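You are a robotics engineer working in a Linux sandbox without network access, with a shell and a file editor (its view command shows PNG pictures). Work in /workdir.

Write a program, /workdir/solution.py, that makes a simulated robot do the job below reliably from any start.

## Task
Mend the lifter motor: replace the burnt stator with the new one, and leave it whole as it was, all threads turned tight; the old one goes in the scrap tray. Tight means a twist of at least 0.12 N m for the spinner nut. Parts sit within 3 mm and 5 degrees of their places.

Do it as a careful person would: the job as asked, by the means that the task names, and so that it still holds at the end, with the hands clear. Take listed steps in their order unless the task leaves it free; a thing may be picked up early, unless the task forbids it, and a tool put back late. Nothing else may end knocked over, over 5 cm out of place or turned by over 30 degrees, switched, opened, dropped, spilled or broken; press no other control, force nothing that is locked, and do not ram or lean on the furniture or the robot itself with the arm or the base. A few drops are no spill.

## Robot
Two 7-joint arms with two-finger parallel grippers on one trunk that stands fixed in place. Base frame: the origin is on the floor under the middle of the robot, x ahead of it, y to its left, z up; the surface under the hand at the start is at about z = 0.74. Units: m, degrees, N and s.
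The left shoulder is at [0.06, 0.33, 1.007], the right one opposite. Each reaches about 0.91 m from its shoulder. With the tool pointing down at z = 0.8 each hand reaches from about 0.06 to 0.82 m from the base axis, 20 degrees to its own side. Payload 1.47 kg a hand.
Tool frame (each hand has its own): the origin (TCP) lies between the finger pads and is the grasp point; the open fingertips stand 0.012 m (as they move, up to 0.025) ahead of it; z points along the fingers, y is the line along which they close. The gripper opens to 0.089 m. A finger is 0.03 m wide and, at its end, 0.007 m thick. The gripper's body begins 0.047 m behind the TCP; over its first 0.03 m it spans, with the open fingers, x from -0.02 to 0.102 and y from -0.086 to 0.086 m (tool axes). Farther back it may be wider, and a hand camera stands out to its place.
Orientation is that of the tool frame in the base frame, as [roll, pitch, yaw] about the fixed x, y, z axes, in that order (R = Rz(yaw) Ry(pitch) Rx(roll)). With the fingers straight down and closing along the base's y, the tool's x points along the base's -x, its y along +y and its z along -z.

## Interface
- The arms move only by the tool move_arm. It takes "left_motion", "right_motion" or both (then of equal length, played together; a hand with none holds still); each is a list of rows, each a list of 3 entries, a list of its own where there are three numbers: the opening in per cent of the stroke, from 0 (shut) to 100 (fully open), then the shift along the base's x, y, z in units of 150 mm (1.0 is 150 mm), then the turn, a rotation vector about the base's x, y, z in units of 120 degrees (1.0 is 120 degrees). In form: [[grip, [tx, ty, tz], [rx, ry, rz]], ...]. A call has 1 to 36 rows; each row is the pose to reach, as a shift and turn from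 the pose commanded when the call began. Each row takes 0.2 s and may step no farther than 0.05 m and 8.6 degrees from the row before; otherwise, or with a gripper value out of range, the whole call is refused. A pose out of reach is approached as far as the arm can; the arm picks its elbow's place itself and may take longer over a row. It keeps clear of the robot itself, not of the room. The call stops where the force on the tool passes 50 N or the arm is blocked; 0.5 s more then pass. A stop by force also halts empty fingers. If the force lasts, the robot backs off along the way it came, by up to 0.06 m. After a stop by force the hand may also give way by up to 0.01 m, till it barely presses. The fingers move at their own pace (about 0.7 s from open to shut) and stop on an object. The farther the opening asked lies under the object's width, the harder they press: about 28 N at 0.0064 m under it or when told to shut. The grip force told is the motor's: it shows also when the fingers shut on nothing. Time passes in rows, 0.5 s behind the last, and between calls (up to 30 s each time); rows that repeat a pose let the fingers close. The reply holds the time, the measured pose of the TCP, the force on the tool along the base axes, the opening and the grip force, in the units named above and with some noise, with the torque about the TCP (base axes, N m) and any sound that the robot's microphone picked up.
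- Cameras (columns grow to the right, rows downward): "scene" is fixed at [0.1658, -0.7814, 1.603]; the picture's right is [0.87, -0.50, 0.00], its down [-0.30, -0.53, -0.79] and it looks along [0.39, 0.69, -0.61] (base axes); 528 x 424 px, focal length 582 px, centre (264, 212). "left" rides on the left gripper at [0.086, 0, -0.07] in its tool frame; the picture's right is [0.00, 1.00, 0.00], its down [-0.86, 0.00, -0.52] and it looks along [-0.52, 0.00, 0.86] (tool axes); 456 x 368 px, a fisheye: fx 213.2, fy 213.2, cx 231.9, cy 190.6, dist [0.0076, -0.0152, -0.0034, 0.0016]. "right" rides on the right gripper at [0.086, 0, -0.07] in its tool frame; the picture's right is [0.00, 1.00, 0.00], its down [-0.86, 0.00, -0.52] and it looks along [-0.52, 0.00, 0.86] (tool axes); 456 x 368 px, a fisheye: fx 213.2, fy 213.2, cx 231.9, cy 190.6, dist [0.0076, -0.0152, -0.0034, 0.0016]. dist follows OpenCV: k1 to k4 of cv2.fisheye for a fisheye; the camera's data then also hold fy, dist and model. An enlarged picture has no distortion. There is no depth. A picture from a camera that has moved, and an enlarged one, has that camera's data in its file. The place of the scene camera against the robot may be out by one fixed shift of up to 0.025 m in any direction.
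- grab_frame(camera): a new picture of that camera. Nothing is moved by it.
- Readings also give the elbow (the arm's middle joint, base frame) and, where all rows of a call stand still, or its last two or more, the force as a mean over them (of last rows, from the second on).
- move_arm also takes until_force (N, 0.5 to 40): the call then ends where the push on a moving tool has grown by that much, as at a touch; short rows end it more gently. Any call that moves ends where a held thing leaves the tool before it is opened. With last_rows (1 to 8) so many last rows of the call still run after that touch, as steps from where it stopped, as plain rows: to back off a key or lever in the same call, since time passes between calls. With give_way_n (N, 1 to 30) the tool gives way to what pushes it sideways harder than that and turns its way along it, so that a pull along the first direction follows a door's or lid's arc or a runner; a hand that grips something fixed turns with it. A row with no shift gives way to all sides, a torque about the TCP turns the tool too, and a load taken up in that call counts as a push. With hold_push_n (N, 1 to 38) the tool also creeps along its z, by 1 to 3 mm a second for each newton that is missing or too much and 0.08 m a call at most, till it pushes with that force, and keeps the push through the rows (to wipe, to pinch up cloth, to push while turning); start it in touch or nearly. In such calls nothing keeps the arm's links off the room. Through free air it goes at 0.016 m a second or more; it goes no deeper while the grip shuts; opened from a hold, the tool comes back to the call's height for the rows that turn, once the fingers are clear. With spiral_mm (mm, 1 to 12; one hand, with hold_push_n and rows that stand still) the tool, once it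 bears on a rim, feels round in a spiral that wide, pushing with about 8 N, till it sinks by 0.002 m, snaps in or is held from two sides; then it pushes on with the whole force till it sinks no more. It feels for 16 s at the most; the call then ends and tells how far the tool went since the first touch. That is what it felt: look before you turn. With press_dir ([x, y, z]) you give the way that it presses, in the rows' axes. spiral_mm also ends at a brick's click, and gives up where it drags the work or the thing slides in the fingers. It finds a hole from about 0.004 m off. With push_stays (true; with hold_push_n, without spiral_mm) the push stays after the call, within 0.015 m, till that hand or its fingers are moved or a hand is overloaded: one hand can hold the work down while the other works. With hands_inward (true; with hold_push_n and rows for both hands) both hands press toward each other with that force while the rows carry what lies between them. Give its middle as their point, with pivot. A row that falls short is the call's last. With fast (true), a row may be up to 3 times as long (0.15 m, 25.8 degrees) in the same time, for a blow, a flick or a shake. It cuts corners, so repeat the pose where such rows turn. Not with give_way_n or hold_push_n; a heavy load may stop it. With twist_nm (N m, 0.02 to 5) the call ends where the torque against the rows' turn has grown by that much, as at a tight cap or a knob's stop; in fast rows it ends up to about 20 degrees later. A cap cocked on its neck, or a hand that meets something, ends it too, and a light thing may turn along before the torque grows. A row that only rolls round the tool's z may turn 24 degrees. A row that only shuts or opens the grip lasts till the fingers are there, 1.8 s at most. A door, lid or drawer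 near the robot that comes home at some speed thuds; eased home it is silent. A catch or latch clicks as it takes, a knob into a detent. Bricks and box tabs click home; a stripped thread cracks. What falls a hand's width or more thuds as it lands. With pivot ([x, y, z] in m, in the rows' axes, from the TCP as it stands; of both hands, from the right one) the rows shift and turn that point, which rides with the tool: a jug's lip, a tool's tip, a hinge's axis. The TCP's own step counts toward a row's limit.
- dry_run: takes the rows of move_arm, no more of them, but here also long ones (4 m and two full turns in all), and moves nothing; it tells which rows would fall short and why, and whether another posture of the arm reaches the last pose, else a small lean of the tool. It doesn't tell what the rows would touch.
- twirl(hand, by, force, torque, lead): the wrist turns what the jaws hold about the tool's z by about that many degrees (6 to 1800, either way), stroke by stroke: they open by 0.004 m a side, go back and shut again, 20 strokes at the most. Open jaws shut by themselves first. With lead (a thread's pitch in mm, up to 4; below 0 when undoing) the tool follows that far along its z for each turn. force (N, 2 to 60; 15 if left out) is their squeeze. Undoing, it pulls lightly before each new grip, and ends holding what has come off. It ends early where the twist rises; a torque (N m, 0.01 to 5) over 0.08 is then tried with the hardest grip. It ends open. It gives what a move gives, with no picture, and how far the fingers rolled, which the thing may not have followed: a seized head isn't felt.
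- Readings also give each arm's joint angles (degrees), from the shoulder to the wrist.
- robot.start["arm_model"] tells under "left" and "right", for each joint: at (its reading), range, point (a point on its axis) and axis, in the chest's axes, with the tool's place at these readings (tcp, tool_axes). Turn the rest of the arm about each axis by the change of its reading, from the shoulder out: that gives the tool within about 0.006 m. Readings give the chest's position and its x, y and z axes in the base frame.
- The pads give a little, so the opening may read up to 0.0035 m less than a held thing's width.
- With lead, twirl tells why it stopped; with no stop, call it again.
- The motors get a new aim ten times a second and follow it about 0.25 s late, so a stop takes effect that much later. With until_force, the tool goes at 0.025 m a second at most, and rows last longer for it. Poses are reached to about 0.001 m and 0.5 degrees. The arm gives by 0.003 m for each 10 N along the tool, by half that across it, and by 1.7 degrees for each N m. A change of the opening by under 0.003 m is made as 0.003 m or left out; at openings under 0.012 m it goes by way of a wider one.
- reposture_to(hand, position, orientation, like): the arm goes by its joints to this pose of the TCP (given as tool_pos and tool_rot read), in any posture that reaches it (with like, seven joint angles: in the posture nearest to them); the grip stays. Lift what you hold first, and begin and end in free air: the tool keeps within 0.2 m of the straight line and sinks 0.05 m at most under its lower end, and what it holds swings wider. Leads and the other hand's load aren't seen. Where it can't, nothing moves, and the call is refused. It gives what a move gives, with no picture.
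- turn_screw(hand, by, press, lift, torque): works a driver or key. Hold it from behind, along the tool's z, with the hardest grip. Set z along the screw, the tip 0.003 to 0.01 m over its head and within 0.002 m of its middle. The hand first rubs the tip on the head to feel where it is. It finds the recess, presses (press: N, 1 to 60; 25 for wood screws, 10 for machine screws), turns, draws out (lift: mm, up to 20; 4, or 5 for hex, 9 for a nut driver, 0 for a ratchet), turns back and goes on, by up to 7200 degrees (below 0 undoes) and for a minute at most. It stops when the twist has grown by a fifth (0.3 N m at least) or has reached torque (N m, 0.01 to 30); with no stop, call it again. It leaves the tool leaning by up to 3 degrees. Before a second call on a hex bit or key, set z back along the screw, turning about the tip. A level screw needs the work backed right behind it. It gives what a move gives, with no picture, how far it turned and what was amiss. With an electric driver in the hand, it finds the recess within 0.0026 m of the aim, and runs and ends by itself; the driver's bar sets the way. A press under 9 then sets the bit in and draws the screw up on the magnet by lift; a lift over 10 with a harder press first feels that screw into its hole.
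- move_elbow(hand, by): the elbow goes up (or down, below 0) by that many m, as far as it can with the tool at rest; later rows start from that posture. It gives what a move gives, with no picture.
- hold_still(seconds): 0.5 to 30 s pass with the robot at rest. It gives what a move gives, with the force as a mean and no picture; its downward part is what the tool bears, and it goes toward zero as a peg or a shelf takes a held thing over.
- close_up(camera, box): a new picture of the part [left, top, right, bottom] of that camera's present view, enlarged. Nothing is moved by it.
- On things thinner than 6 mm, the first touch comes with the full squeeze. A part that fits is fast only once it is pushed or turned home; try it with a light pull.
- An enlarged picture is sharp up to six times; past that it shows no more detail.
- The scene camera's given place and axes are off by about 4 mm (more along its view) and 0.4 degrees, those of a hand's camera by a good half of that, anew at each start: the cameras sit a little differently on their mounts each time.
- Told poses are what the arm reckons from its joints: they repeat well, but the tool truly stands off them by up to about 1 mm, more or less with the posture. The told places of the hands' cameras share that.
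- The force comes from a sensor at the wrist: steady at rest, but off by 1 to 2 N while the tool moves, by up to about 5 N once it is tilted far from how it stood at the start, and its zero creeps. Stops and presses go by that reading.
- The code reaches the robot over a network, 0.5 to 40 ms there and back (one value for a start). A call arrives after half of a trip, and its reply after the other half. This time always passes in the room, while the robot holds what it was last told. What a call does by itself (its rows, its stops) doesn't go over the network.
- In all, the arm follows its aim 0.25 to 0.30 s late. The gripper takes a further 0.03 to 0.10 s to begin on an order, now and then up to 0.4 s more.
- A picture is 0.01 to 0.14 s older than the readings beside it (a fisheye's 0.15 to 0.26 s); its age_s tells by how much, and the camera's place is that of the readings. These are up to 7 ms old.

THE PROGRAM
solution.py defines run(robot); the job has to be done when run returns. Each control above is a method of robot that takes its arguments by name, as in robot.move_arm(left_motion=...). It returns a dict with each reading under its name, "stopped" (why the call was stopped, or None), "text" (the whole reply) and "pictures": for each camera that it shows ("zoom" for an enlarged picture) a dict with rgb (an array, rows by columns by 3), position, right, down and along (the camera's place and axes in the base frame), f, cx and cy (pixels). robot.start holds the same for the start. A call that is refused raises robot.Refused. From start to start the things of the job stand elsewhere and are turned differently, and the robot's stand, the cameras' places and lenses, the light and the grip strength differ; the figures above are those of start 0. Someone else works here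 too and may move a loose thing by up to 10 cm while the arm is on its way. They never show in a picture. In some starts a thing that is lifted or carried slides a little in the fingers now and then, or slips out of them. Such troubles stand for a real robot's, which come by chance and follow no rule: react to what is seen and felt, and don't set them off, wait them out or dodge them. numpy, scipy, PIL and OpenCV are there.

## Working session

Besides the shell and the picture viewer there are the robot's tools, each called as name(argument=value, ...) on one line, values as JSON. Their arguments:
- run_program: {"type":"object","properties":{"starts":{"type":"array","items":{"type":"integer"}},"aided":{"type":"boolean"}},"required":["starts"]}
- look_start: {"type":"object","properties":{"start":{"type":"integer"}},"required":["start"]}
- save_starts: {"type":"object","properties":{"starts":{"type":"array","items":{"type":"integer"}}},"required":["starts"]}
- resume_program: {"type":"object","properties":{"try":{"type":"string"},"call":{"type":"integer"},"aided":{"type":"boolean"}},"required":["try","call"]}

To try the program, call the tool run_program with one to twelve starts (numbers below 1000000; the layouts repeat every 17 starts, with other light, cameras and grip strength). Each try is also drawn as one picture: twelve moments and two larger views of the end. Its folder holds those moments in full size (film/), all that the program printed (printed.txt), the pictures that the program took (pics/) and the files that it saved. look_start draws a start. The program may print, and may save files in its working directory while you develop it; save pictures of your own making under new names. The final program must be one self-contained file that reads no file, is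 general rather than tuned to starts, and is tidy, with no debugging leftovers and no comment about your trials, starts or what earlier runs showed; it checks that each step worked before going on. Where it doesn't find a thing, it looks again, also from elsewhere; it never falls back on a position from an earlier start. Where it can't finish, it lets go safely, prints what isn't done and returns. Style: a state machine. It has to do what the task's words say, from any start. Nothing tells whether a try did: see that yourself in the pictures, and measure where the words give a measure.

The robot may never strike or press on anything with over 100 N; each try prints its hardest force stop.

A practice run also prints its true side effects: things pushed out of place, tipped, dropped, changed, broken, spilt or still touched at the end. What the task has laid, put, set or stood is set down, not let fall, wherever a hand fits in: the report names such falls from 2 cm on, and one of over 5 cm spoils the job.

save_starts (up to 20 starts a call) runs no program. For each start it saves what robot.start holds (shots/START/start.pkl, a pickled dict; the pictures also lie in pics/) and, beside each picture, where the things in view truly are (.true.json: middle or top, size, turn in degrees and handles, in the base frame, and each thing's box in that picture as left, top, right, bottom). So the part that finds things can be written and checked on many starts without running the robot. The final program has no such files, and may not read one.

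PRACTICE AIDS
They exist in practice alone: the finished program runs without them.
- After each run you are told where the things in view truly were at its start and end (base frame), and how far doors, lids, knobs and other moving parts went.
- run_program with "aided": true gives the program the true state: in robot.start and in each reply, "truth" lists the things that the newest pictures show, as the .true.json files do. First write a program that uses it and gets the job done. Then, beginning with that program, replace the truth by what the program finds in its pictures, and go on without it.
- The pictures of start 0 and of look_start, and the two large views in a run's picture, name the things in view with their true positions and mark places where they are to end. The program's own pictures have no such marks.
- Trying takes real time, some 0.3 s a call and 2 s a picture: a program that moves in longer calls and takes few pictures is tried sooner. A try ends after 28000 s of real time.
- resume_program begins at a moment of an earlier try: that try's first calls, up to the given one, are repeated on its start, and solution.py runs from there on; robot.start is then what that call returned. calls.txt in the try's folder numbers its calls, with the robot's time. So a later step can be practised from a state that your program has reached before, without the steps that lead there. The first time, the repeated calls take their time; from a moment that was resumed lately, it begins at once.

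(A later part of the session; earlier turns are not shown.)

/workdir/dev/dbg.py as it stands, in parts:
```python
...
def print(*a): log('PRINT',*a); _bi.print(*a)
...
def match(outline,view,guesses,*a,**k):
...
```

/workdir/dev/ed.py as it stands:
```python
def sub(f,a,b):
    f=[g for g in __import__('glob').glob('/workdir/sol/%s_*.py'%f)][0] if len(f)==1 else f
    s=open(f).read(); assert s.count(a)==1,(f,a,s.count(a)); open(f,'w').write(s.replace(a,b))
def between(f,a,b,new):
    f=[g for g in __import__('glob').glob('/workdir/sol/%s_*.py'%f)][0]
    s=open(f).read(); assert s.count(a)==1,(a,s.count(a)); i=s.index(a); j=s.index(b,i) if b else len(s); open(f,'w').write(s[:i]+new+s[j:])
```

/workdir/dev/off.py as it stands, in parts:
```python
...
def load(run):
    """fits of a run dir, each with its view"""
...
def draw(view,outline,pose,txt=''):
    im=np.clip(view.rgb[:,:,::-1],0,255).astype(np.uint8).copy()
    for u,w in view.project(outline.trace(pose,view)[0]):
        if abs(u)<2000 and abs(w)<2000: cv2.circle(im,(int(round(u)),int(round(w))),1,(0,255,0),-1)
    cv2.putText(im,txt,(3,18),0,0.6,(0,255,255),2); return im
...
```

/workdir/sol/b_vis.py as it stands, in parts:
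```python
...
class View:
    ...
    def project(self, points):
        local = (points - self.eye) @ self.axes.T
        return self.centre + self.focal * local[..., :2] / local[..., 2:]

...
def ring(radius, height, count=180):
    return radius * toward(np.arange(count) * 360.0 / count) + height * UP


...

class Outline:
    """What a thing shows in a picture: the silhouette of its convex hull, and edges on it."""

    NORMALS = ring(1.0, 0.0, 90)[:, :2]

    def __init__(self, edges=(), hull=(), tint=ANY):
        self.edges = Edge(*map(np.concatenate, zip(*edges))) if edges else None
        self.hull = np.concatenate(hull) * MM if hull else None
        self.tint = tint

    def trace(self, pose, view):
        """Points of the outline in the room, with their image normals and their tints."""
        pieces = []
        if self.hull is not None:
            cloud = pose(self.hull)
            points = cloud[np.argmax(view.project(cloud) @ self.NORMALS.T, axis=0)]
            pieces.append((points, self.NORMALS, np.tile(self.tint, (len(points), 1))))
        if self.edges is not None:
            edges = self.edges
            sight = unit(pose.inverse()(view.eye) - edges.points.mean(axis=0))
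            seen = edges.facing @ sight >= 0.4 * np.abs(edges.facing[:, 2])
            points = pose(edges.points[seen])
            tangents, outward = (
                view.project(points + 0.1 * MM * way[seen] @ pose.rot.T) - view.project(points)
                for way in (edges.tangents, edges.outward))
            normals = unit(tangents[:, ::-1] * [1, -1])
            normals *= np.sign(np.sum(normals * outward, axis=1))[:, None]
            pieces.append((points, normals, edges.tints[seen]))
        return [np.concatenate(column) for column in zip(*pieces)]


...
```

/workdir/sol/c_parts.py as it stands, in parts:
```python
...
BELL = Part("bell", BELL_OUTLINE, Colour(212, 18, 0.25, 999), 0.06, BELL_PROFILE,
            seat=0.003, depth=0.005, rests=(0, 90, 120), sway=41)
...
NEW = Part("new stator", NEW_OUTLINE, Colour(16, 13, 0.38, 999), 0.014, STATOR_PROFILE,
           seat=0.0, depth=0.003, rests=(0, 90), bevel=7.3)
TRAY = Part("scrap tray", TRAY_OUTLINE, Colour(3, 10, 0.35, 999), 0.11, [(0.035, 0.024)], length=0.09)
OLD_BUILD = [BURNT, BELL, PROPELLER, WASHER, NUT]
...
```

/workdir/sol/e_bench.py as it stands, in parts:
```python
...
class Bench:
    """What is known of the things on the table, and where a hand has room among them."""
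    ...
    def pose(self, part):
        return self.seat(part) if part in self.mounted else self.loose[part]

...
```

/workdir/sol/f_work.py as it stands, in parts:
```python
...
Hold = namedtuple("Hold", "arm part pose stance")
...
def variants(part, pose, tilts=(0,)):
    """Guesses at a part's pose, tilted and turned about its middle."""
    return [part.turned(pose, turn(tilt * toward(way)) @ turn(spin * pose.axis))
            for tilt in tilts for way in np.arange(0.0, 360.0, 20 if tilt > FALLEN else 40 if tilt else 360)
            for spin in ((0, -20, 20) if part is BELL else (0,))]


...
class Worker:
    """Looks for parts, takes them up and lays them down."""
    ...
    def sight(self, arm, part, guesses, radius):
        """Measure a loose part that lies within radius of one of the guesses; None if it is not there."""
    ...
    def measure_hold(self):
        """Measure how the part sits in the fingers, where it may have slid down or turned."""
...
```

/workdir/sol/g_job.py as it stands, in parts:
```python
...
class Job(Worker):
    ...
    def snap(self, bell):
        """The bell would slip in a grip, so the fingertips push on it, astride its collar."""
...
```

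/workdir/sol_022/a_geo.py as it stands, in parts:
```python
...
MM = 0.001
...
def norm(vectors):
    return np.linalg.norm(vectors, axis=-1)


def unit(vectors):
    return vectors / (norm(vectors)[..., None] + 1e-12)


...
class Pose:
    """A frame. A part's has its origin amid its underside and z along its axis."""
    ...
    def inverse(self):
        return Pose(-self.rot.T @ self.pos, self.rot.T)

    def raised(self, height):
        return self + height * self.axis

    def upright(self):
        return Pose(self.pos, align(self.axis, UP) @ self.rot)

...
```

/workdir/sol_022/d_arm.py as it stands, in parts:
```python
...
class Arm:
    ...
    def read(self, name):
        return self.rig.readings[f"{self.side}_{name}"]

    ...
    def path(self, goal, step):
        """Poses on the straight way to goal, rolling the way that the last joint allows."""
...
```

View /workdir/m.png

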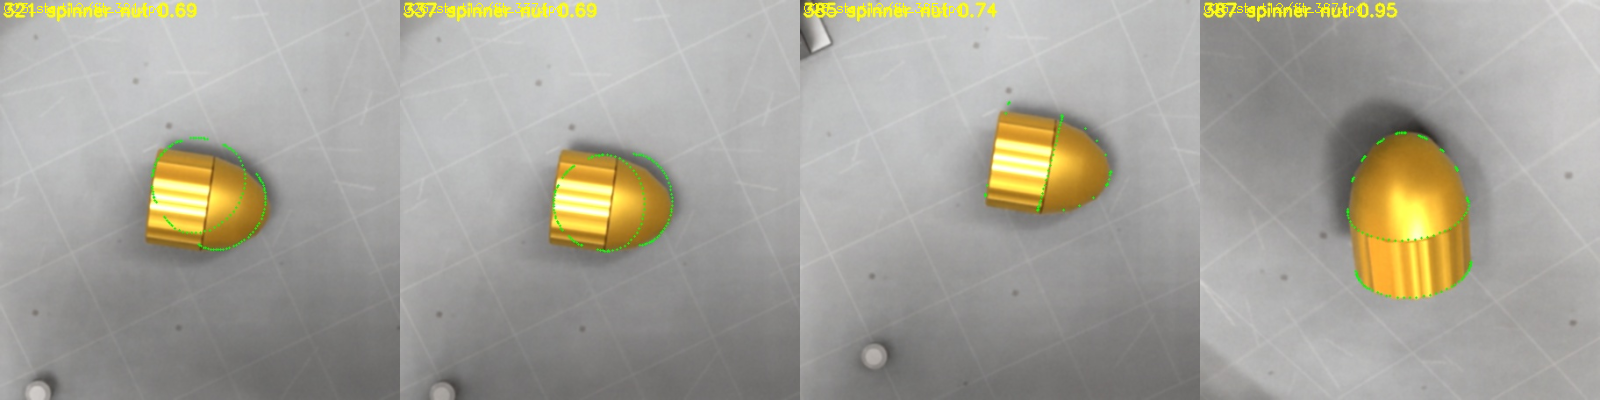

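```bash
cd /workdir && cat > dev/ev.py <<'E'
# offline re-run of sight / measure_hold / measure_motor on saved pictures: ev.py RUNGLOB [by] [part]
exec(open('/workdir/dev/off.py').read())
from collections import defaultdict
from multiprocessing import Pool
import os
PARTS={p.name:p for p in OLD_BUILD+[NEW,TRAY]}
TN={'washer':'propeller washer','propeller':'lifter propeller','bell':'motor bell'}
class FakeArm:
    def __init__(s,v): s.v=v; s.pose=v.tool
    def look(s,*a): return s.v
LAST=[None]; _l=likeliest
def likeliest(f,m): r=_l(f,m); LAST[0]=r; LAST[1:]=['/'.join('%.2f%s'%(g.support,'*'*(g is r)) for g in f)]; return r
def one(d):
    out=[]; snap=pickle.load(open(d+'/dbg.pkl','rb'))[0]; S=snap[max(snap)]
    for f in load(d):
        if f['name'] not in PARTS or (BY and f['by']!=BY) or (PN and PN not in f['name']): continue
        part=PARTS[f['name']]; o=f['truth'].get(TN.get(part.name,part.name))
        if not o: continue
        w=Worker.__new__(Worker); w.bench=Bench(); w.bench.motor=Pose(*S['motor']); w.blades=lambda a,p:p
        arm=FakeArm(f['view']); g=Pose(*f['guess']); LAST[:]=[None,'']
        if f['by']=='sight':
            if part is BELL and f['n']<20: continue
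            wide=norm(f['view'].eye-g.pos)>0.19 or o['tilt']>45
            w.sight(arm,part,variants(part,g.upright() if wide else g,(0,18,36)+part.rests[1:] if wide else (0,)),0.02 if wide else 0.012); fit=LAST[0]
        elif f['by']=='measure_hold':
            w.hold=Hold(arm,part,f['view'].tool.inverse()@g,None); w.check_hold=lambda:0; w.measure_hold(); fit=LAST[0]
        else:
            fit=match(part.outline,f['view'],variants(part,g),0.012,np.array([0.003,0.003,0.003,1,1,8 if part is BELL else 0]))
        e=(fit.pose.raised(part.height/2).pos-o['centre'])/MM; e0=(f['P'].raised(part.height/2).pos-o['centre'])/MM
        if norm(e0)>25: 
            out.append(('false',part.name,fit.support,e*0,e0*0,0,'')); continue
        dt=fit.pose.tilt-min(o['tilt'],180-o['tilt'] if o['tilt']>170 else 999)
        bad=norm(e)>3.5 or abs(dt)>8 or (f['by']=='sight' and fit.support<0.7 and part is not TRAY)
        if bad: cv2.imwrite('/tmp/ev/%s_%d.png'%(d[-11:].strip('/'),f['n']),draw(f['view'],part.outline,fit.pose,'%.2f'%fit.support))
        out.append((f['by'],part.name,fit.support,e,e0,dt,bad and '%s %d %s %s %s err %s tilt %.0f/%s'%(d[-11:],f['n'],f['by'],part.name,LAST[1],np.round(e,1),fit.pose.tilt,o['tilt'])))
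    return out
if __name__=='__main__':
    a=sys.argv+['','','']; BY,PN=a[2],a[3]; os.system('rm -rf /tmp/ev; mkdir /tmp/ev')
    if os.environ.get('X'): exec(os.environ['X'])
    cv2.setNumThreads(0)
    R=[r for o in Pool(8).map(one,[d for d in sorted(glob.glob('/workdir/runs/'+a[1])) if os.path.exists(d+'/dbg.pkl')]) for r in o]
    G=defaultdict(list)
    for r in R: G[r[:2]].append(r)
    for k,v in sorted(G.items()):
        e=np.array([r[3] for r in v]); e0=np.array([r[4] for r in v])
        print(k,len(v),'sup',np.round(np.percentile([r[2] for r in v],[0,50,100]),2),'med|e|',np.round(np.median(np.abs(e),0),1),'p90 %.1f was %.1f'%(np.percentile(norm(e),90),np.percentile(norm(e0),90)))
    for r in R:
        if r[6]: print(r[6])
E
cat > /tmp/e.py <<'E'
exec(open('dev/ed.py').read())
sub('b','''    NORMALS = ring(1.0, 0.0, 90)[:, :2]

''','')
sub('b','''            cloud = pose(self.hull)
            points = cloud[np.argmax(view.project(cloud) @ self.NORMALS.T, axis=0)]
            pieces.append((points, self.NORMALS, np.tile(self.tint, (len(points), 1))))
''','''            points, normals = silhouette(view, pose(self.hull))
            pieces.append((points, normals, np.tile(self.tint, (len(points), 1))))
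''')
sub('b','''class Outline:
''','''def silhouette(view, cloud, count=90):
    """Evenly spaced points round the image of a convex body, and their outward normals."""
    pixels = view.project(cloud)
    corners = cv2.convexHull(pixels.astype(np.float32), returnPoints=False)[:, 0]
    corners = np.append(corners, corners[0])
    sides = np.diff(pixels[corners], axis=0)
    way = np.append(0.0, np.cumsum(norm(sides)))
    stops = (np.arange(count) + 0.5) * way[-1] / count
    points = np.column_stack([np.interp(stops, way, column) for column in cloud[corners].T])
    return points, unit(sides[np.searchsorted(way, stops) - 1, ::-1] * [1, -1])


class Outline:
''')
E
python /tmp/e.py; nproc; export OMP_NUM_THREADS=1; time python dev/ev.py '02[23]*'
```

```text
2
('false', 'bell') 1 sup [0.05 0.05 0.05] med|e| [0. 0. 0.] p90 0.0 was 0.0
('false', 'new stator') 13 sup [0.37 0.55 0.75] med|e| [0. 0. 0.] p90 0.0 was 0.0
('false', 'propeller') 2 sup [0.09 0.17 0.25] med|e| [0. 0. 0.] p90 0.0 was 0.0
('false', 'scrap tray') 1 sup [0.12 0.12 0.12] med|e| [0. 0. 0.] p90 0.0 was 0.0
('measure_hold', 'bell') 48 sup [0.52 0.78 0.95] med|e| [0.4 0.4 0.5] p90 1.7 was 2.0
('measure_hold', 'burnt stator') 22 sup [0.68 0.73 0.83] med|e| [0.3 0.5 0.4] p90 1.5 was 1.5
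('measure_hold', 'new stator') 25 sup [0.66 0.75 0.84] med|e| [0.4 0.4 0.4] p90 1.2 was 1.3
('measure_hold', 'propeller') 42 sup [0.54 0.72 0.8 ] med|e| [0.4 0.5 0.4] p90 1.6 was 1.2
('measure_hold', 'spinner nut') 41 sup [0.62 0.68 0.76] med|e| [0.5 0.4 0.5] p90 1.7 was 1.5
('measure_hold', 'washer') 43 sup [0.54 0.71 0.79] med|e| [0.3 0.5 0.6] p90 1.5 was 1.5
('measure_motor', 'bell') 160 sup [0.38 0.51 1.  ] med|e| [0.3 0.4 0.4] p90 1.4 was 1.4
('measure_motor', 'burnt stator') 11 sup [0.63 0.71 0.8 ] med|e| [0.3 0.4 0.2] p90 1.3 was 1.2
('measure_motor', 'new stator') 11 sup [0.86 0.9  0.92] med|e| [0.2 0.4 0.3] p90 1.2 was 1.2
('sight', 'bell') 29 sup [0.81 0.85 0.93] med|e| [0.4 0.3 0.3] p90 1.4 was 2.2
('sight', 'new stator') 45 sup [0.78 0.88 0.94] med|e| [0.5 0.4 0.5] p90 2.2 was 2.6
('sight', 'propeller') 27 sup [0.42 0.87 0.95] med|e| [0.6 0.6 0.5] p90 4.0 was 5.1
('sight', 'scrap tray') 23 sup [0.64 0.76 0.98] med|e| [0.5 1.  0.8] p90 3.8 was 3.2
('sight', 'spinner nut') 46 sup [0.55 0.9  1.  ] med|e| [0.8 0.5 0.6] p90 2.5 was 4.6
('sight', 'washer') 23 sup [0.79 0.89 0.96] med|e| [0.3 0.2 0.4] p90 1.4 was 1.5
/022_start0 222 sight propeller 0.30/0.30/0.44* err [-0.9 -4.  -4.7] tilt 43/69
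/022_start0 229 sight propeller 0.26/0.28/0.42* err [ 3.4  3.  -4.5] tilt 43/69
/022_start0 239 sight propeller 0.43/0.47*/0.55 err [ 1.8  8.3 -4.6] tilt 0/69
022_start12 24 sight scrap tray 0.24/0.35/0.87* err [1.1 1.9 3.4] tilt 16/15
022_start13 28 sight new stator 0.42/0.41/0.89* err [-2.2  4.9  6.1] tilt 34/32
/022_start5 29 sight scrap tray 0.28/0.52/0.80* err [-1.2  2.7  4.9] tilt 13/11
/022_start7 25 sight scrap tray 0.42/0.77*/0.76 err [-3.4 -0.3  1.8] tilt 0/0
/022_start9 24 sight scrap tray 0.39/0.89*/0.90 err [-0.5 -1.9  3. ] tilt 0/0
023_start12 390 sight spinner nut 0.43/0.43/0.55* err [-1.4 -2.3 10.2] tilt 102/90
real	1m1.806s
user	1m53.122s
sys	0m4.950s
```

```bash
cd /workdir && wc -l sol/*.py && cat sol/a_geo.py sol/b_vis.py sol/c_parts.py
```

```text
  103 sol/a_geo.py
  244 sol/b_vis.py
  120 sol/c_parts.py
  201 sol/d_arm.py
  240 sol/e_bench.py
  379 sol/f_work.py
  318 sol/g_job.py
 1605 total
"""Mend the lifter motor: strip it, swap the burnt stator for the new one, build it up again.

The job is a state machine (class Job). Every thing is measured by fitting its outline to
enlarged pictures of the hands' cameras, just before it is touched and again once it is held.
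Lengths are in metres (the parts' drawings in millimetres), angles in degrees.
"""
import itertools
from collections import Counter, namedtuple
from contextlib import suppress
from enum import Enum

import cv2
import numpy as np
from scipy.spatial.transform import Rotation

MM = 0.001
X, Y, UP = np.eye(3)


class Trouble(Exception):
    """A step did not work out; its state may be tried again."""


# ----------------------------------------------------------------------------- geometry

def norm(vectors):
    return np.linalg.norm(vectors, axis=-1)


def unit(vectors):
    return vectors / (norm(vectors)[..., None] + 1e-12)


def wrap(angle, period=360.0):
    return (angle + period / 2) % period - period / 2


def toward(angle):
    """The level unit vector(s) with that azimuth."""
    angle = np.radians(angle)
    return np.stack([np.cos(angle), np.sin(angle), 0.0 * angle], axis=-1)


def azimuth(vector):
    return np.degrees(np.arctan2(vector[1], vector[0]))


def angle_between(a, b):
    return np.degrees(np.arctan2(norm(np.cross(a, b)), a @ b))


def turn(vector):
    """The rotation matrix of a rotation vector."""
    return Rotation.from_rotvec(vector, degrees=True).as_matrix()


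def turn_of(matrix):
    return Rotation.from_matrix(matrix).as_rotvec(degrees=True)


def align(a, b):
    """The smallest rotation that takes direction a to direction b."""
    pivot = np.cross(a, b)
    return turn(angle_between(a, b) * (unit(pivot) if norm(pivot) > 1e-9 else X))


class Pose:
    """A frame. A part's has its origin amid its underside and z along its axis."""

    def __init__(self, pos, rot=np.eye(3)):
        self.pos = np.array(pos, float)
        self.rot = rot

    def __call__(self, points):
        return self.pos + np.asarray(points) @ self.rot.T

    def __matmul__(self, other):
        return Pose(self(other.pos), self.rot @ other.rot)

    def __add__(self, shift):
        return Pose(self.pos + shift, self.rot)

    def inverse(self):
        return Pose(-self.rot.T @ self.pos, self.rot.T)

    def raised(self, height):
        return self + height * self.axis

    def upright(self):
        return Pose(self.pos, align(self.axis, UP) @ self.rot)

    @property
    def axis(self):
        return self.rot[:, 2]

    @property
    def tilt(self):
        return angle_between(self.axis, UP)

    @property
    def yaw(self):
        return azimuth(self.upright().rot[:, 0])


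# ----------------------------------------------------------------------------- vision

# Weights of R, G and B whose sum falls when an edge is crossed outward. ANY takes any edge.
BLUE, RED = np.array([(-1, 0, 1), (1, -1.3, 0.3)], float)
LIGHT, STEEL, DARK = np.array([(0.33, 0.33, 0.33), (0, 0, 1), (-1, 0, 0)], float)
ANY = np.zeros(3)
# Where an edge is seen from: how far out, and how far up, the face beside it looks.
ALL, NEAR, FAR, TOP, UNDER = (0, 0), (1, 0), (-1, 0), (0, 1), (0, -1)

Colour = namedtuple("Colour", "hue spread saturation brightness")
Edge = namedtuple("Edge", "points tangents outward tints facing")
Fit = namedtuple("Fit", "pose support")


class View:
    """An enlarged picture with its pinhole camera and the pose of the hand that took it."""

    def __init__(self, picture, eye, tool, balance=1.0):
        self.eye, self.tool = eye, tool
        self.axes = np.array([picture["right"], picture["down"], picture["along"]], float)
        self.focal = picture["f"]
        self.centre = np.array([picture["cx"], picture["cy"]])
        rgb = (picture["rgb"] * np.asarray(balance)).astype(np.float32)
        gain = 200.0 / max(float(np.percentile(rgb.max(axis=2), 90)), 80.0)
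        self.rgb = cv2.GaussianBlur(gain * rgb, (0, 0), 1.0)
        self.size = np.array(rgb.shape[1::-1])

    def project(self, points):
        local = (points - self.eye) @ self.axes.T
        return self.centre + self.focal * local[..., :2] / local[..., 2:]

    def hit(self, pixel, height):
        """Where the ray through a pixel meets a level plane."""
        ray = np.append((np.array(pixel) - self.centre) / self.focal, 1.0) @ self.axes
        return self.eye + ray * (height - self.eye[2]) / ray[2]

    def scale(self, point):
        """Pixels per metre at that point."""
        return self.focal / ((point - self.eye) @ self.axes[2])

    def contains(self, pixels):
        return np.all((pixels > 1) & (pixels < self.size - 2), axis=-1)

    def balance(self, points):
        """Make grey what most of the points show; tells the gains."""
        pixels = self.project(points)
        grey = np.median(sample(self.rgb, pixels[None])[0, self.contains(pixels)], axis=0) + 1.0
        self.rgb *= grey.mean() / grey
        return grey.mean() / grey

    def shows(self, colour, points):
        """Whether the picture has that colour at each of a grid of points."""
        pixels = self.project(points)
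        hue, saturation, value = cv2.split(cv2.cvtColor(sample(self.rgb, pixels), cv2.COLOR_RGB2HSV))
        return ((np.abs(wrap(hue - colour.hue)) <= colour.spread) & (saturation >= colour.saturation)
                & (value <= colour.brightness) & self.contains(pixels))

    def slopes(self, points, normals):
        """How fast each point's image runs along its normal as the point moves."""
        local = (points - self.eye) @ self.axes.T
        radial = -np.sum(normals * local[:, :2], axis=1) / local[:, 2]
        return self.focal / local[:, 2:] * np.column_stack([normals, radial]) @ self.axes


def sample(image, pixels):
    pixels = pixels.astype(np.float32)
    return cv2.remap(image, pixels[..., 0], pixels[..., 1], cv2.INTER_LINEAR,
                     borderMode=cv2.BORDER_REPLICATE)


def edge(points, tangents, outward, tint, side=ALL):
    return Edge(*np.broadcast_arrays(points * MM, tangents, outward, tint, side[0] * outward + side[1] * UP))


def ring(radius, height, count=180):
    return radius * toward(np.arange(count) * 360.0 / count) + height * UP


def rim(radius, height, tint, side=TOP, count=40, centre=0.0):
    outward = ring(1.0, 0.0, count)
    points = ring(radius, height, count) + centre
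    return edge(points, np.cross(UP, outward), outward, tint, side)


def line(start, end, outward, tint, count=12):
    points = np.linspace(start, end, count)
    return edge(points, unit(points[-1] - points[0]), np.array(outward, float), tint)


def silhouette(view, cloud, count=90):
    """Evenly spaced points round the image of a convex body, and their outward normals."""
    pixels = view.project(cloud)
    corners = cv2.convexHull(pixels.astype(np.float32), returnPoints=False)[:, 0]
    corners = np.append(corners, corners[0])
    sides = np.diff(pixels[corners], axis=0)
    way = np.append(0.0, np.cumsum(norm(sides)))
    stops = (np.arange(count) + 0.5) * way[-1] / count
    points = np.column_stack([np.interp(stops, way, column) for column in cloud[corners].T])
    return points, unit(sides[np.searchsorted(way, stops) - 1, ::-1] * [1, -1])


class Outline:
    """What a thing shows in a picture: the silhouette of its convex hull, and edges on it."""

    def __init__(self, edges=(), hull=(), tint=ANY):
        self.edges = Edge(*map(np.concatenate, zip(*edges))) if edges else None
        self.hull = np.concatenate(hull) * MM if hull else None
        self.tint = tint

    def trace(self, pose, view):
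        """Points of the outline in the room, with their image normals and their tints."""
        pieces = []
        if self.hull is not None:
            points, normals = silhouette(view, pose(self.hull))
            pieces.append((points, normals, np.tile(self.tint, (len(points), 1))))
        if self.edges is not None:
            edges = self.edges
            sight = unit(pose.inverse()(view.eye) - edges.points.mean(axis=0))
            seen = edges.facing @ sight >= 0.4 * np.abs(edges.facing[:, 2])
            points = pose(edges.points[seen])
            tangents, outward = (
                view.project(points + 0.1 * MM * way[seen] @ pose.rot.T) - view.project(points)
                for way in (edges.tangents, edges.outward))
            normals = unit(tangents[:, ::-1] * [1, -1])
            normals *= np.sign(np.sum(normals * outward, axis=1))[:, None]
            pieces.append((points, normals, edges.tints[seen]))
        return [np.concatenate(column) for column in zip(*pieces)]


def contrast(gradients, tints):
    """Strength of the expected kind of edge, from outward colour gradients (n, k, 3)."""
    tinted = -np.einsum("nkc,nc->nk", gradients, tints)
    return np.where(tints.any(axis=1)[:, None], tinted, 0.6 * norm(gradients))


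def find_edges(view, pixels, normals, tints, span):
    """Offset along each normal to the best edge within span pixels, and whether there is one."""
    steps = np.arange(-span, span + 0.1, 0.5)
    colours = sample(view.rgb, pixels[:, None] + steps[:, None] * normals[:, None])
    strength = contrast(np.gradient(colours, 0.5, axis=1), tints)
    before, middle, after = strength[:, :-2], strength[:, 1:-1], strength[:, 2:]
    peaks = (middle >= before) & (middle > after) & (middle > 2.0)
    merit = peaks * np.sqrt(np.abs(middle)) * np.exp(-(steps[1:-1] / span) ** 2)
    best = np.arange(len(pixels)), np.argmax(merit, axis=1)
    bend = np.minimum(before[best] - 2 * middle[best] + after[best], -1e-6)
    offsets = steps[1:-1][best[1]] + 0.25 * np.clip((before[best] - after[best]) / bend, -1, 1)
    return offsets, peaks[best] & view.contains(pixels)


def slide(outline, view, guesses, radius):
    """Slide each guessed pose across the picture to where its outline matches; best first."""
    span = radius * view.scale(guesses[0].pos)
    pitch = max(span / 16, 1.5)
    steps = np.arange(-span, span + 0.1, pitch)
    shifts = np.array(list(itertools.product(steps, steps)))
    soft = cv2.GaussianBlur(view.rgb, (0, 0), max(0.7 * pitch, 1.5))
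    down, right = np.gradient(soft * max(0.7 * pitch, 1.5), axis=(0, 1))
    found = []
    for pose in guesses:
        points, normals, tints = (column[::2] for column in outline.trace(pose, view))
        pixels = view.project(points)[:, None] + shifts
        gradients = (sample(right, pixels) * normals[:, None, :1]
                     + sample(down, pixels) * normals[:, None, 1:])
        scores = np.mean(np.tanh(contrast(gradients, tints) / 12) * view.contains(pixels), axis=0)
        middle = points.mean(axis=0)
        moved = view.hit(view.project(middle) + shifts[np.argmax(scores)], middle[2])
        found.append((scores.max(), pose + (moved - middle)))
    return [pose for _, pose in sorted(found, key=lambda pair: -pair[0])]


def refine(outline, views, guess, spread, axes=None, spans=(10, 7, 5, 4, 3, 3)):
    """Fit a pose to the edges. spread: expected error along, then about, axes or the guess's."""
    frame = np.kron(np.eye(2), guess.rot if axes is None else axes)
    spread = np.concatenate([spread[:3], np.radians(spread[3:])]) + 1e-7
    prior = frame @ np.diag(spread ** -2.0) @ frame.T
    pose, support = guess, 0.0
    for span in spans:
        rows, misses, matched = [], [], []
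        for view in views:
            points, normals, tints = outline.trace(pose, view)
            offsets, found = find_edges(view, view.project(points), normals, tints, span)
            slopes = view.slopes(points, normals)
            rows.append(np.hstack([slopes, np.cross(points - pose.pos, slopes)])[found])
            misses.append(offsets[found])
            matched.append(found & (np.abs(offsets) < 1.5))
        rows, misses = np.concatenate(rows), np.concatenate(misses)
        support = float(np.mean(np.concatenate(matched)))
        drift = np.append(pose.pos - guess.pos, np.radians(turn_of(pose.rot @ guess.rot.T)))
        step = np.zeros(6)
        for _ in range(4):
            weights = 0.25 / (1 + ((misses - rows @ step) / (0.3 * span)) ** 2)
            step = np.linalg.solve(rows.T * weights @ rows + prior,
                                   rows.T * weights @ misses - prior @ drift)
        pose = Pose(pose.pos + step[:3], turn(np.degrees(step[3:])) @ pose.rot)
    return Fit(pose, support)


def match(outline, view, guesses, radius, spread, axes=None, tries=4):
    """The best fit of an outline that lies within radius of one of the guessed poses."""
    starts = slide(outline, view, guesses, radius)[:tries]
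    return max((refine(outline, [view], pose, spread, axes) for pose in starts),
               key=lambda fit: fit.support)


def patches(view, part, level):
    """Rough poses of the patches of a part's colour on a level plane, the likeliest first."""
    cell = 1.5 * MM
    columns, rows = np.meshgrid(np.arange(400), np.arange(400))
    corner = view.hit(view.centre, level) - 200 * cell * (X + Y)
    mask = view.shows(part.colour, corner + cell * np.dstack([columns, rows, 0 * rows]))

    def morph(image, operation, size):
        disc = cv2.getStructuringElement(cv2.MORPH_ELLIPSE, (int(size / cell) | 1,) * 2)
        return cv2.morphologyEx(image.astype(np.uint8), operation, disc)

    too_wide = morph(morph(mask, cv2.MORPH_OPEN, part.patch), cv2.MORPH_DILATE, 12 * MM)
    mask = morph(mask & (too_wide == 0), cv2.MORPH_CLOSE, 16 * MM)
    found = []
    for contour in cv2.findContours(mask, cv2.RETR_EXTERNAL, cv2.CHAIN_APPROX_SIMPLE)[0]:
        middle, size, angle = cv2.minAreaRect(contour)
        misfit = norm(np.log((np.sort(size) + 1) * cell / [part.width, part.length]))
        yaw = angle if size[0] > size[1] else angle + 90.0
        found.append((misfit, Pose(corner + cell * np.append(middle, 0.0), turn(yaw * UP))))
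    return [pose for misfit, pose in sorted(found, key=lambda pair: pair[0]) if misfit < 1.4]


def bearing(view, colour, centre, radii, period):
    """The azimuth in which a colour runs out from centre."""
    angles = np.arange(360.0)
    rays = centre + np.linspace(*radii, 30)[:, None, None] * toward(angles)
    cover = view.shows(colour, rays).reshape(-1, period).mean(axis=0)
    offsets = wrap(angles[:period] - angles[:period, None], period)
    peak = np.argmax(np.exp(-(offsets / 6.0) ** 2) @ cover)
    weights = cover * (np.abs(offsets[peak]) < period / 12 + 5)
    return angles[peak] + weights @ offsets[peak] / (weights.sum() + 1e-9)


def teeth(view, pose):
    """A stator's pose, turned by the least angle that puts a tooth on its x axis."""
    angles = np.arange(0.0, 360.0, 2.0)
    shades = sample(view.rgb, view.project(pose(0.0125 * toward(angles) + 0.013 * UP))[None])[0, :, 0]
    phase = np.angle(shades @ np.exp(12j * np.radians(angles)), deg=True) / 12
    return pose @ Pose((0, 0, 0), turn(phase * UP))

# ----------------------------------------------------------------------------- the things

def rings(*profile):
    return [ring(radius, height) for radius, height in profile]


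def rounded_box(length, width, corner, height):
    """Points round a rectangle with rounded corners."""
    outward = ring(1.0, 0.0, 72)
    return corner * outward + np.sign(outward) * [length - corner, width - corner, 0] + height * UP


def box_rim(length, width, height, tint):
    """The straight stretches of a level rectangle's edge, given its half sizes."""
    edges = []
    for out, along, reach, span in ((X, Y, length, width - 7), (Y, X, width, length - 7)):
        for sign in (-1, 1):
            middle = sign * reach * out + height * UP
            edges.append(line(middle - span * along, middle + span * along, sign * out, tint, 24))
    return edges


def finger_outline(gap):
    """The edges of both fingers that a hand's camera sees, in the tool's frame."""
    edges = []
    for sign in (-1, 1):
        corner, mirror = np.array([0, sign * gap / 2, fingertip(gap)]) / MM, np.array([1, sign, 1])
        for start, end, outward in (((16, 7.2, -5), (16, 7.2, -17), Y),
                                    ((15.4, 3, -1.35), (15.4, 6, -1.35), X),
                                    ((9, 0, -1.4), (-9, 0, -1.4), -Y),
                                    ((-14.2, 0, -6), (-14.2, 0, -14), -Y)):
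            edges.append(line(corner + mirror * start, corner + mirror * end, mirror * outward, -LIGHT))
    return Outline(edges)


NUT_OUTLINE = Outline([rim(10.05, 11.65, ANY, NEAR, count=60)],
                      rings((9.95, 0.3), (9.95, 11.85), (9.4, 14), (8.67, 17), (6.96, 20),
                            (4.6, 22.5), (1.5, 24.5)))
WASHER_OUTLINE = Outline([rim(4.4, 6, ANY, count=30), rim(10.6, 6, LIGHT, NEAR)],
                         rings((10.9, 0.1), (10.9, 5.6)), RED)
HUB_OUTLINE = Outline([rim(3.3, 10, -LIGHT, count=30), rim(8.92, 9.6, ANY, count=60),
                       rim(8.9, 0, -BLUE, NEAR)])
BELL_OUTLINE = Outline(
    [rim(3.71, 17.8, -BLUE, count=16, centre=14.05 * toward(60.0 * k + 30)) for k in range(6)]
    + [rim(9.04, 21.3, -BLUE, FAR), rim(2, 46, ANY, count=16), rim(3, 44.7, ANY, FAR, count=24)],
    rings((21.06, 0), (21.06, 16.1), (19.5, 17.8)), BLUE)
POST_OUTLINE = Outline([rim(6.06, 14.5, LIGHT, NEAR), rim(4.83, 17, LIGHT, FAR),
                        rim(3.55, 17, ANY, NEAR), rim(21.07, -0.6, ANY, FAR, count=80)])
STATOR_HULL = rings((17.5, 1.8), (17.45, 12.2))
NEW_OUTLINE = Outline([rim(6.3, 14, ANY), rim(9, 13.4, STEEL, count=60),
                       rim(16, 12.3, -STEEL, count=80), rim(17.35, 12.2, ANY, NEAR, count=60)],
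                      STATOR_HULL, ANY)
BURNT_OUTLINE = Outline([rim(6.3, 14, ANY), rim(9, 13.4, LIGHT), rim(16, 12.3, DARK)], STATOR_HULL, DARK)
TRAY_OUTLINE = Outline(box_rim(42, 32, 23.5, -LIGHT) + box_rim(44.9, 34.9, 23.5, RED),
                       [rounded_box(44.9, 34.9, 7, 23.5), rounded_box(43, 33, 7, 1)], RED)
BOARD_OUTLINE = Outline(box_rim(128, 208, -24, BLUE))

NUT_PROFILE = MM * np.array([(9.9, 0), (9.9, 12), (7, 20), (2, 25)])
WASHER_PROFILE = MM * np.array([(11, 0), (11, 6)])
HUB_PROFILE = MM * np.array([(9, 0), (9, 10)])
BELL_PROFILE = MM * np.array([(21, 0), (21, 16), (19.5, 18), (9, 21.5), (3, 46)])
STATOR_PROFILE = MM * np.array([(9, 0), (17.3, 1.8), (17.3, 12.2), (9, 14)])


class Part:
    """A loose thing.

    patch: no patch of its colour is so wide. profile: radii and heights of the circles round it.
    seat: its underside over the stator's. depth: the fingertips over its underside in a grip.
    rests: the tilts at which it can lie. sway: from a tilt under this it falls upright.
    bevel: the radius of the bevel in its bore, which alone marks its underside.
    """

    def __init__(self, name, outline, colour, patch, profile, length=0.0, seat=None, depth=None,
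                 rests=(0,), sway=45, bevel=None):
        self.name, self.outline, self.colour, self.patch = name, outline, colour, patch
        self.profile, self.seat, self.depth = np.array(profile), seat, depth
        self.rests, self.sway, self.bevel = rests, sway, bevel
        self.width, self.height = self.profile.max(axis=0) * [2, 1]
        self.length = max(length, self.width)
        self.wall = self.profile[self.profile[:, 0] == self.width / 2, 1]

    def lowest(self, tilt):
        """The height of its lowest point over its origin."""
        return np.min(self.profile @ [-np.sin(np.radians(tilt)), np.cos(np.radians(tilt))])

    def stance(self, rot):
        """Its pose when it touches the plane z = 0, with its middle over the origin."""
        pose = Pose((0, 0, 0), rot).raised(-self.height / 2)
        return pose + (-pose.pos[2] - self.lowest(pose.tilt)) * UP

    def turned(self, pose, rot):
        """A pose, turned about the part's middle."""
        return Pose(pose.raised(self.height / 2).pos, rot @ pose.rot).raised(-self.height / 2)

    def at_rest(self, pose):
        """A pose, tilted to the nearest one in which the part can lie."""
        rest = min(self.rests, key=lambda tilt: abs(tilt - pose.tilt))
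        return self.turned(pose, turn((rest - pose.tilt) * unit(np.cross(UP, pose.axis))))

    def flipped(self, pose):
        return self.turned(pose, turn(180 * pose.rot[:, 0]))


NUT = Part("spinner nut", NUT_OUTLINE, Colour(41, 9, 0.54, 999), 0.04, NUT_PROFILE,
           seat=0.0415, depth=0.003, rests=(0, 90), sway=26)
WASHER = Part("washer", WASHER_OUTLINE, Colour(3, 10, 0.22, 999), 0.035, WASHER_PROFILE,
              seat=0.035, depth=0.001, rests=(0, 90))
PROPELLER = Part("propeller", HUB_OUTLINE, Colour(21, 7, 0.33, 999), 0.035, HUB_PROFILE, length=0.2,
                 seat=0.025, depth=0.002)
BELL = Part("bell", BELL_OUTLINE, Colour(212, 18, 0.25, 999), 0.06, BELL_PROFILE,
            seat=0.003, depth=0.005, rests=(0, 90, 120), sway=41)
BURNT = Part("burnt stator", BURNT_OUTLINE, Colour(0, 180, 0.0, 70), 0.05, STATOR_PROFILE,
             seat=0.0, depth=0.003, rests=(0, 90))
NEW = Part("new stator", NEW_OUTLINE, Colour(16, 13, 0.38, 999), 0.014, STATOR_PROFILE,
           seat=0.0, depth=0.003, rests=(0, 90), bevel=7.3)
TRAY = Part("scrap tray", TRAY_OUTLINE, Colour(3, 10, 0.35, 999), 0.11, [(0.035, 0.024)], length=0.09)
OLD_BUILD = [BURNT, BELL, PROPELLER, WASHER, NUT]
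NEW_BUILD = [NEW, BELL, PROPELLER, WASHER, NUT]
```

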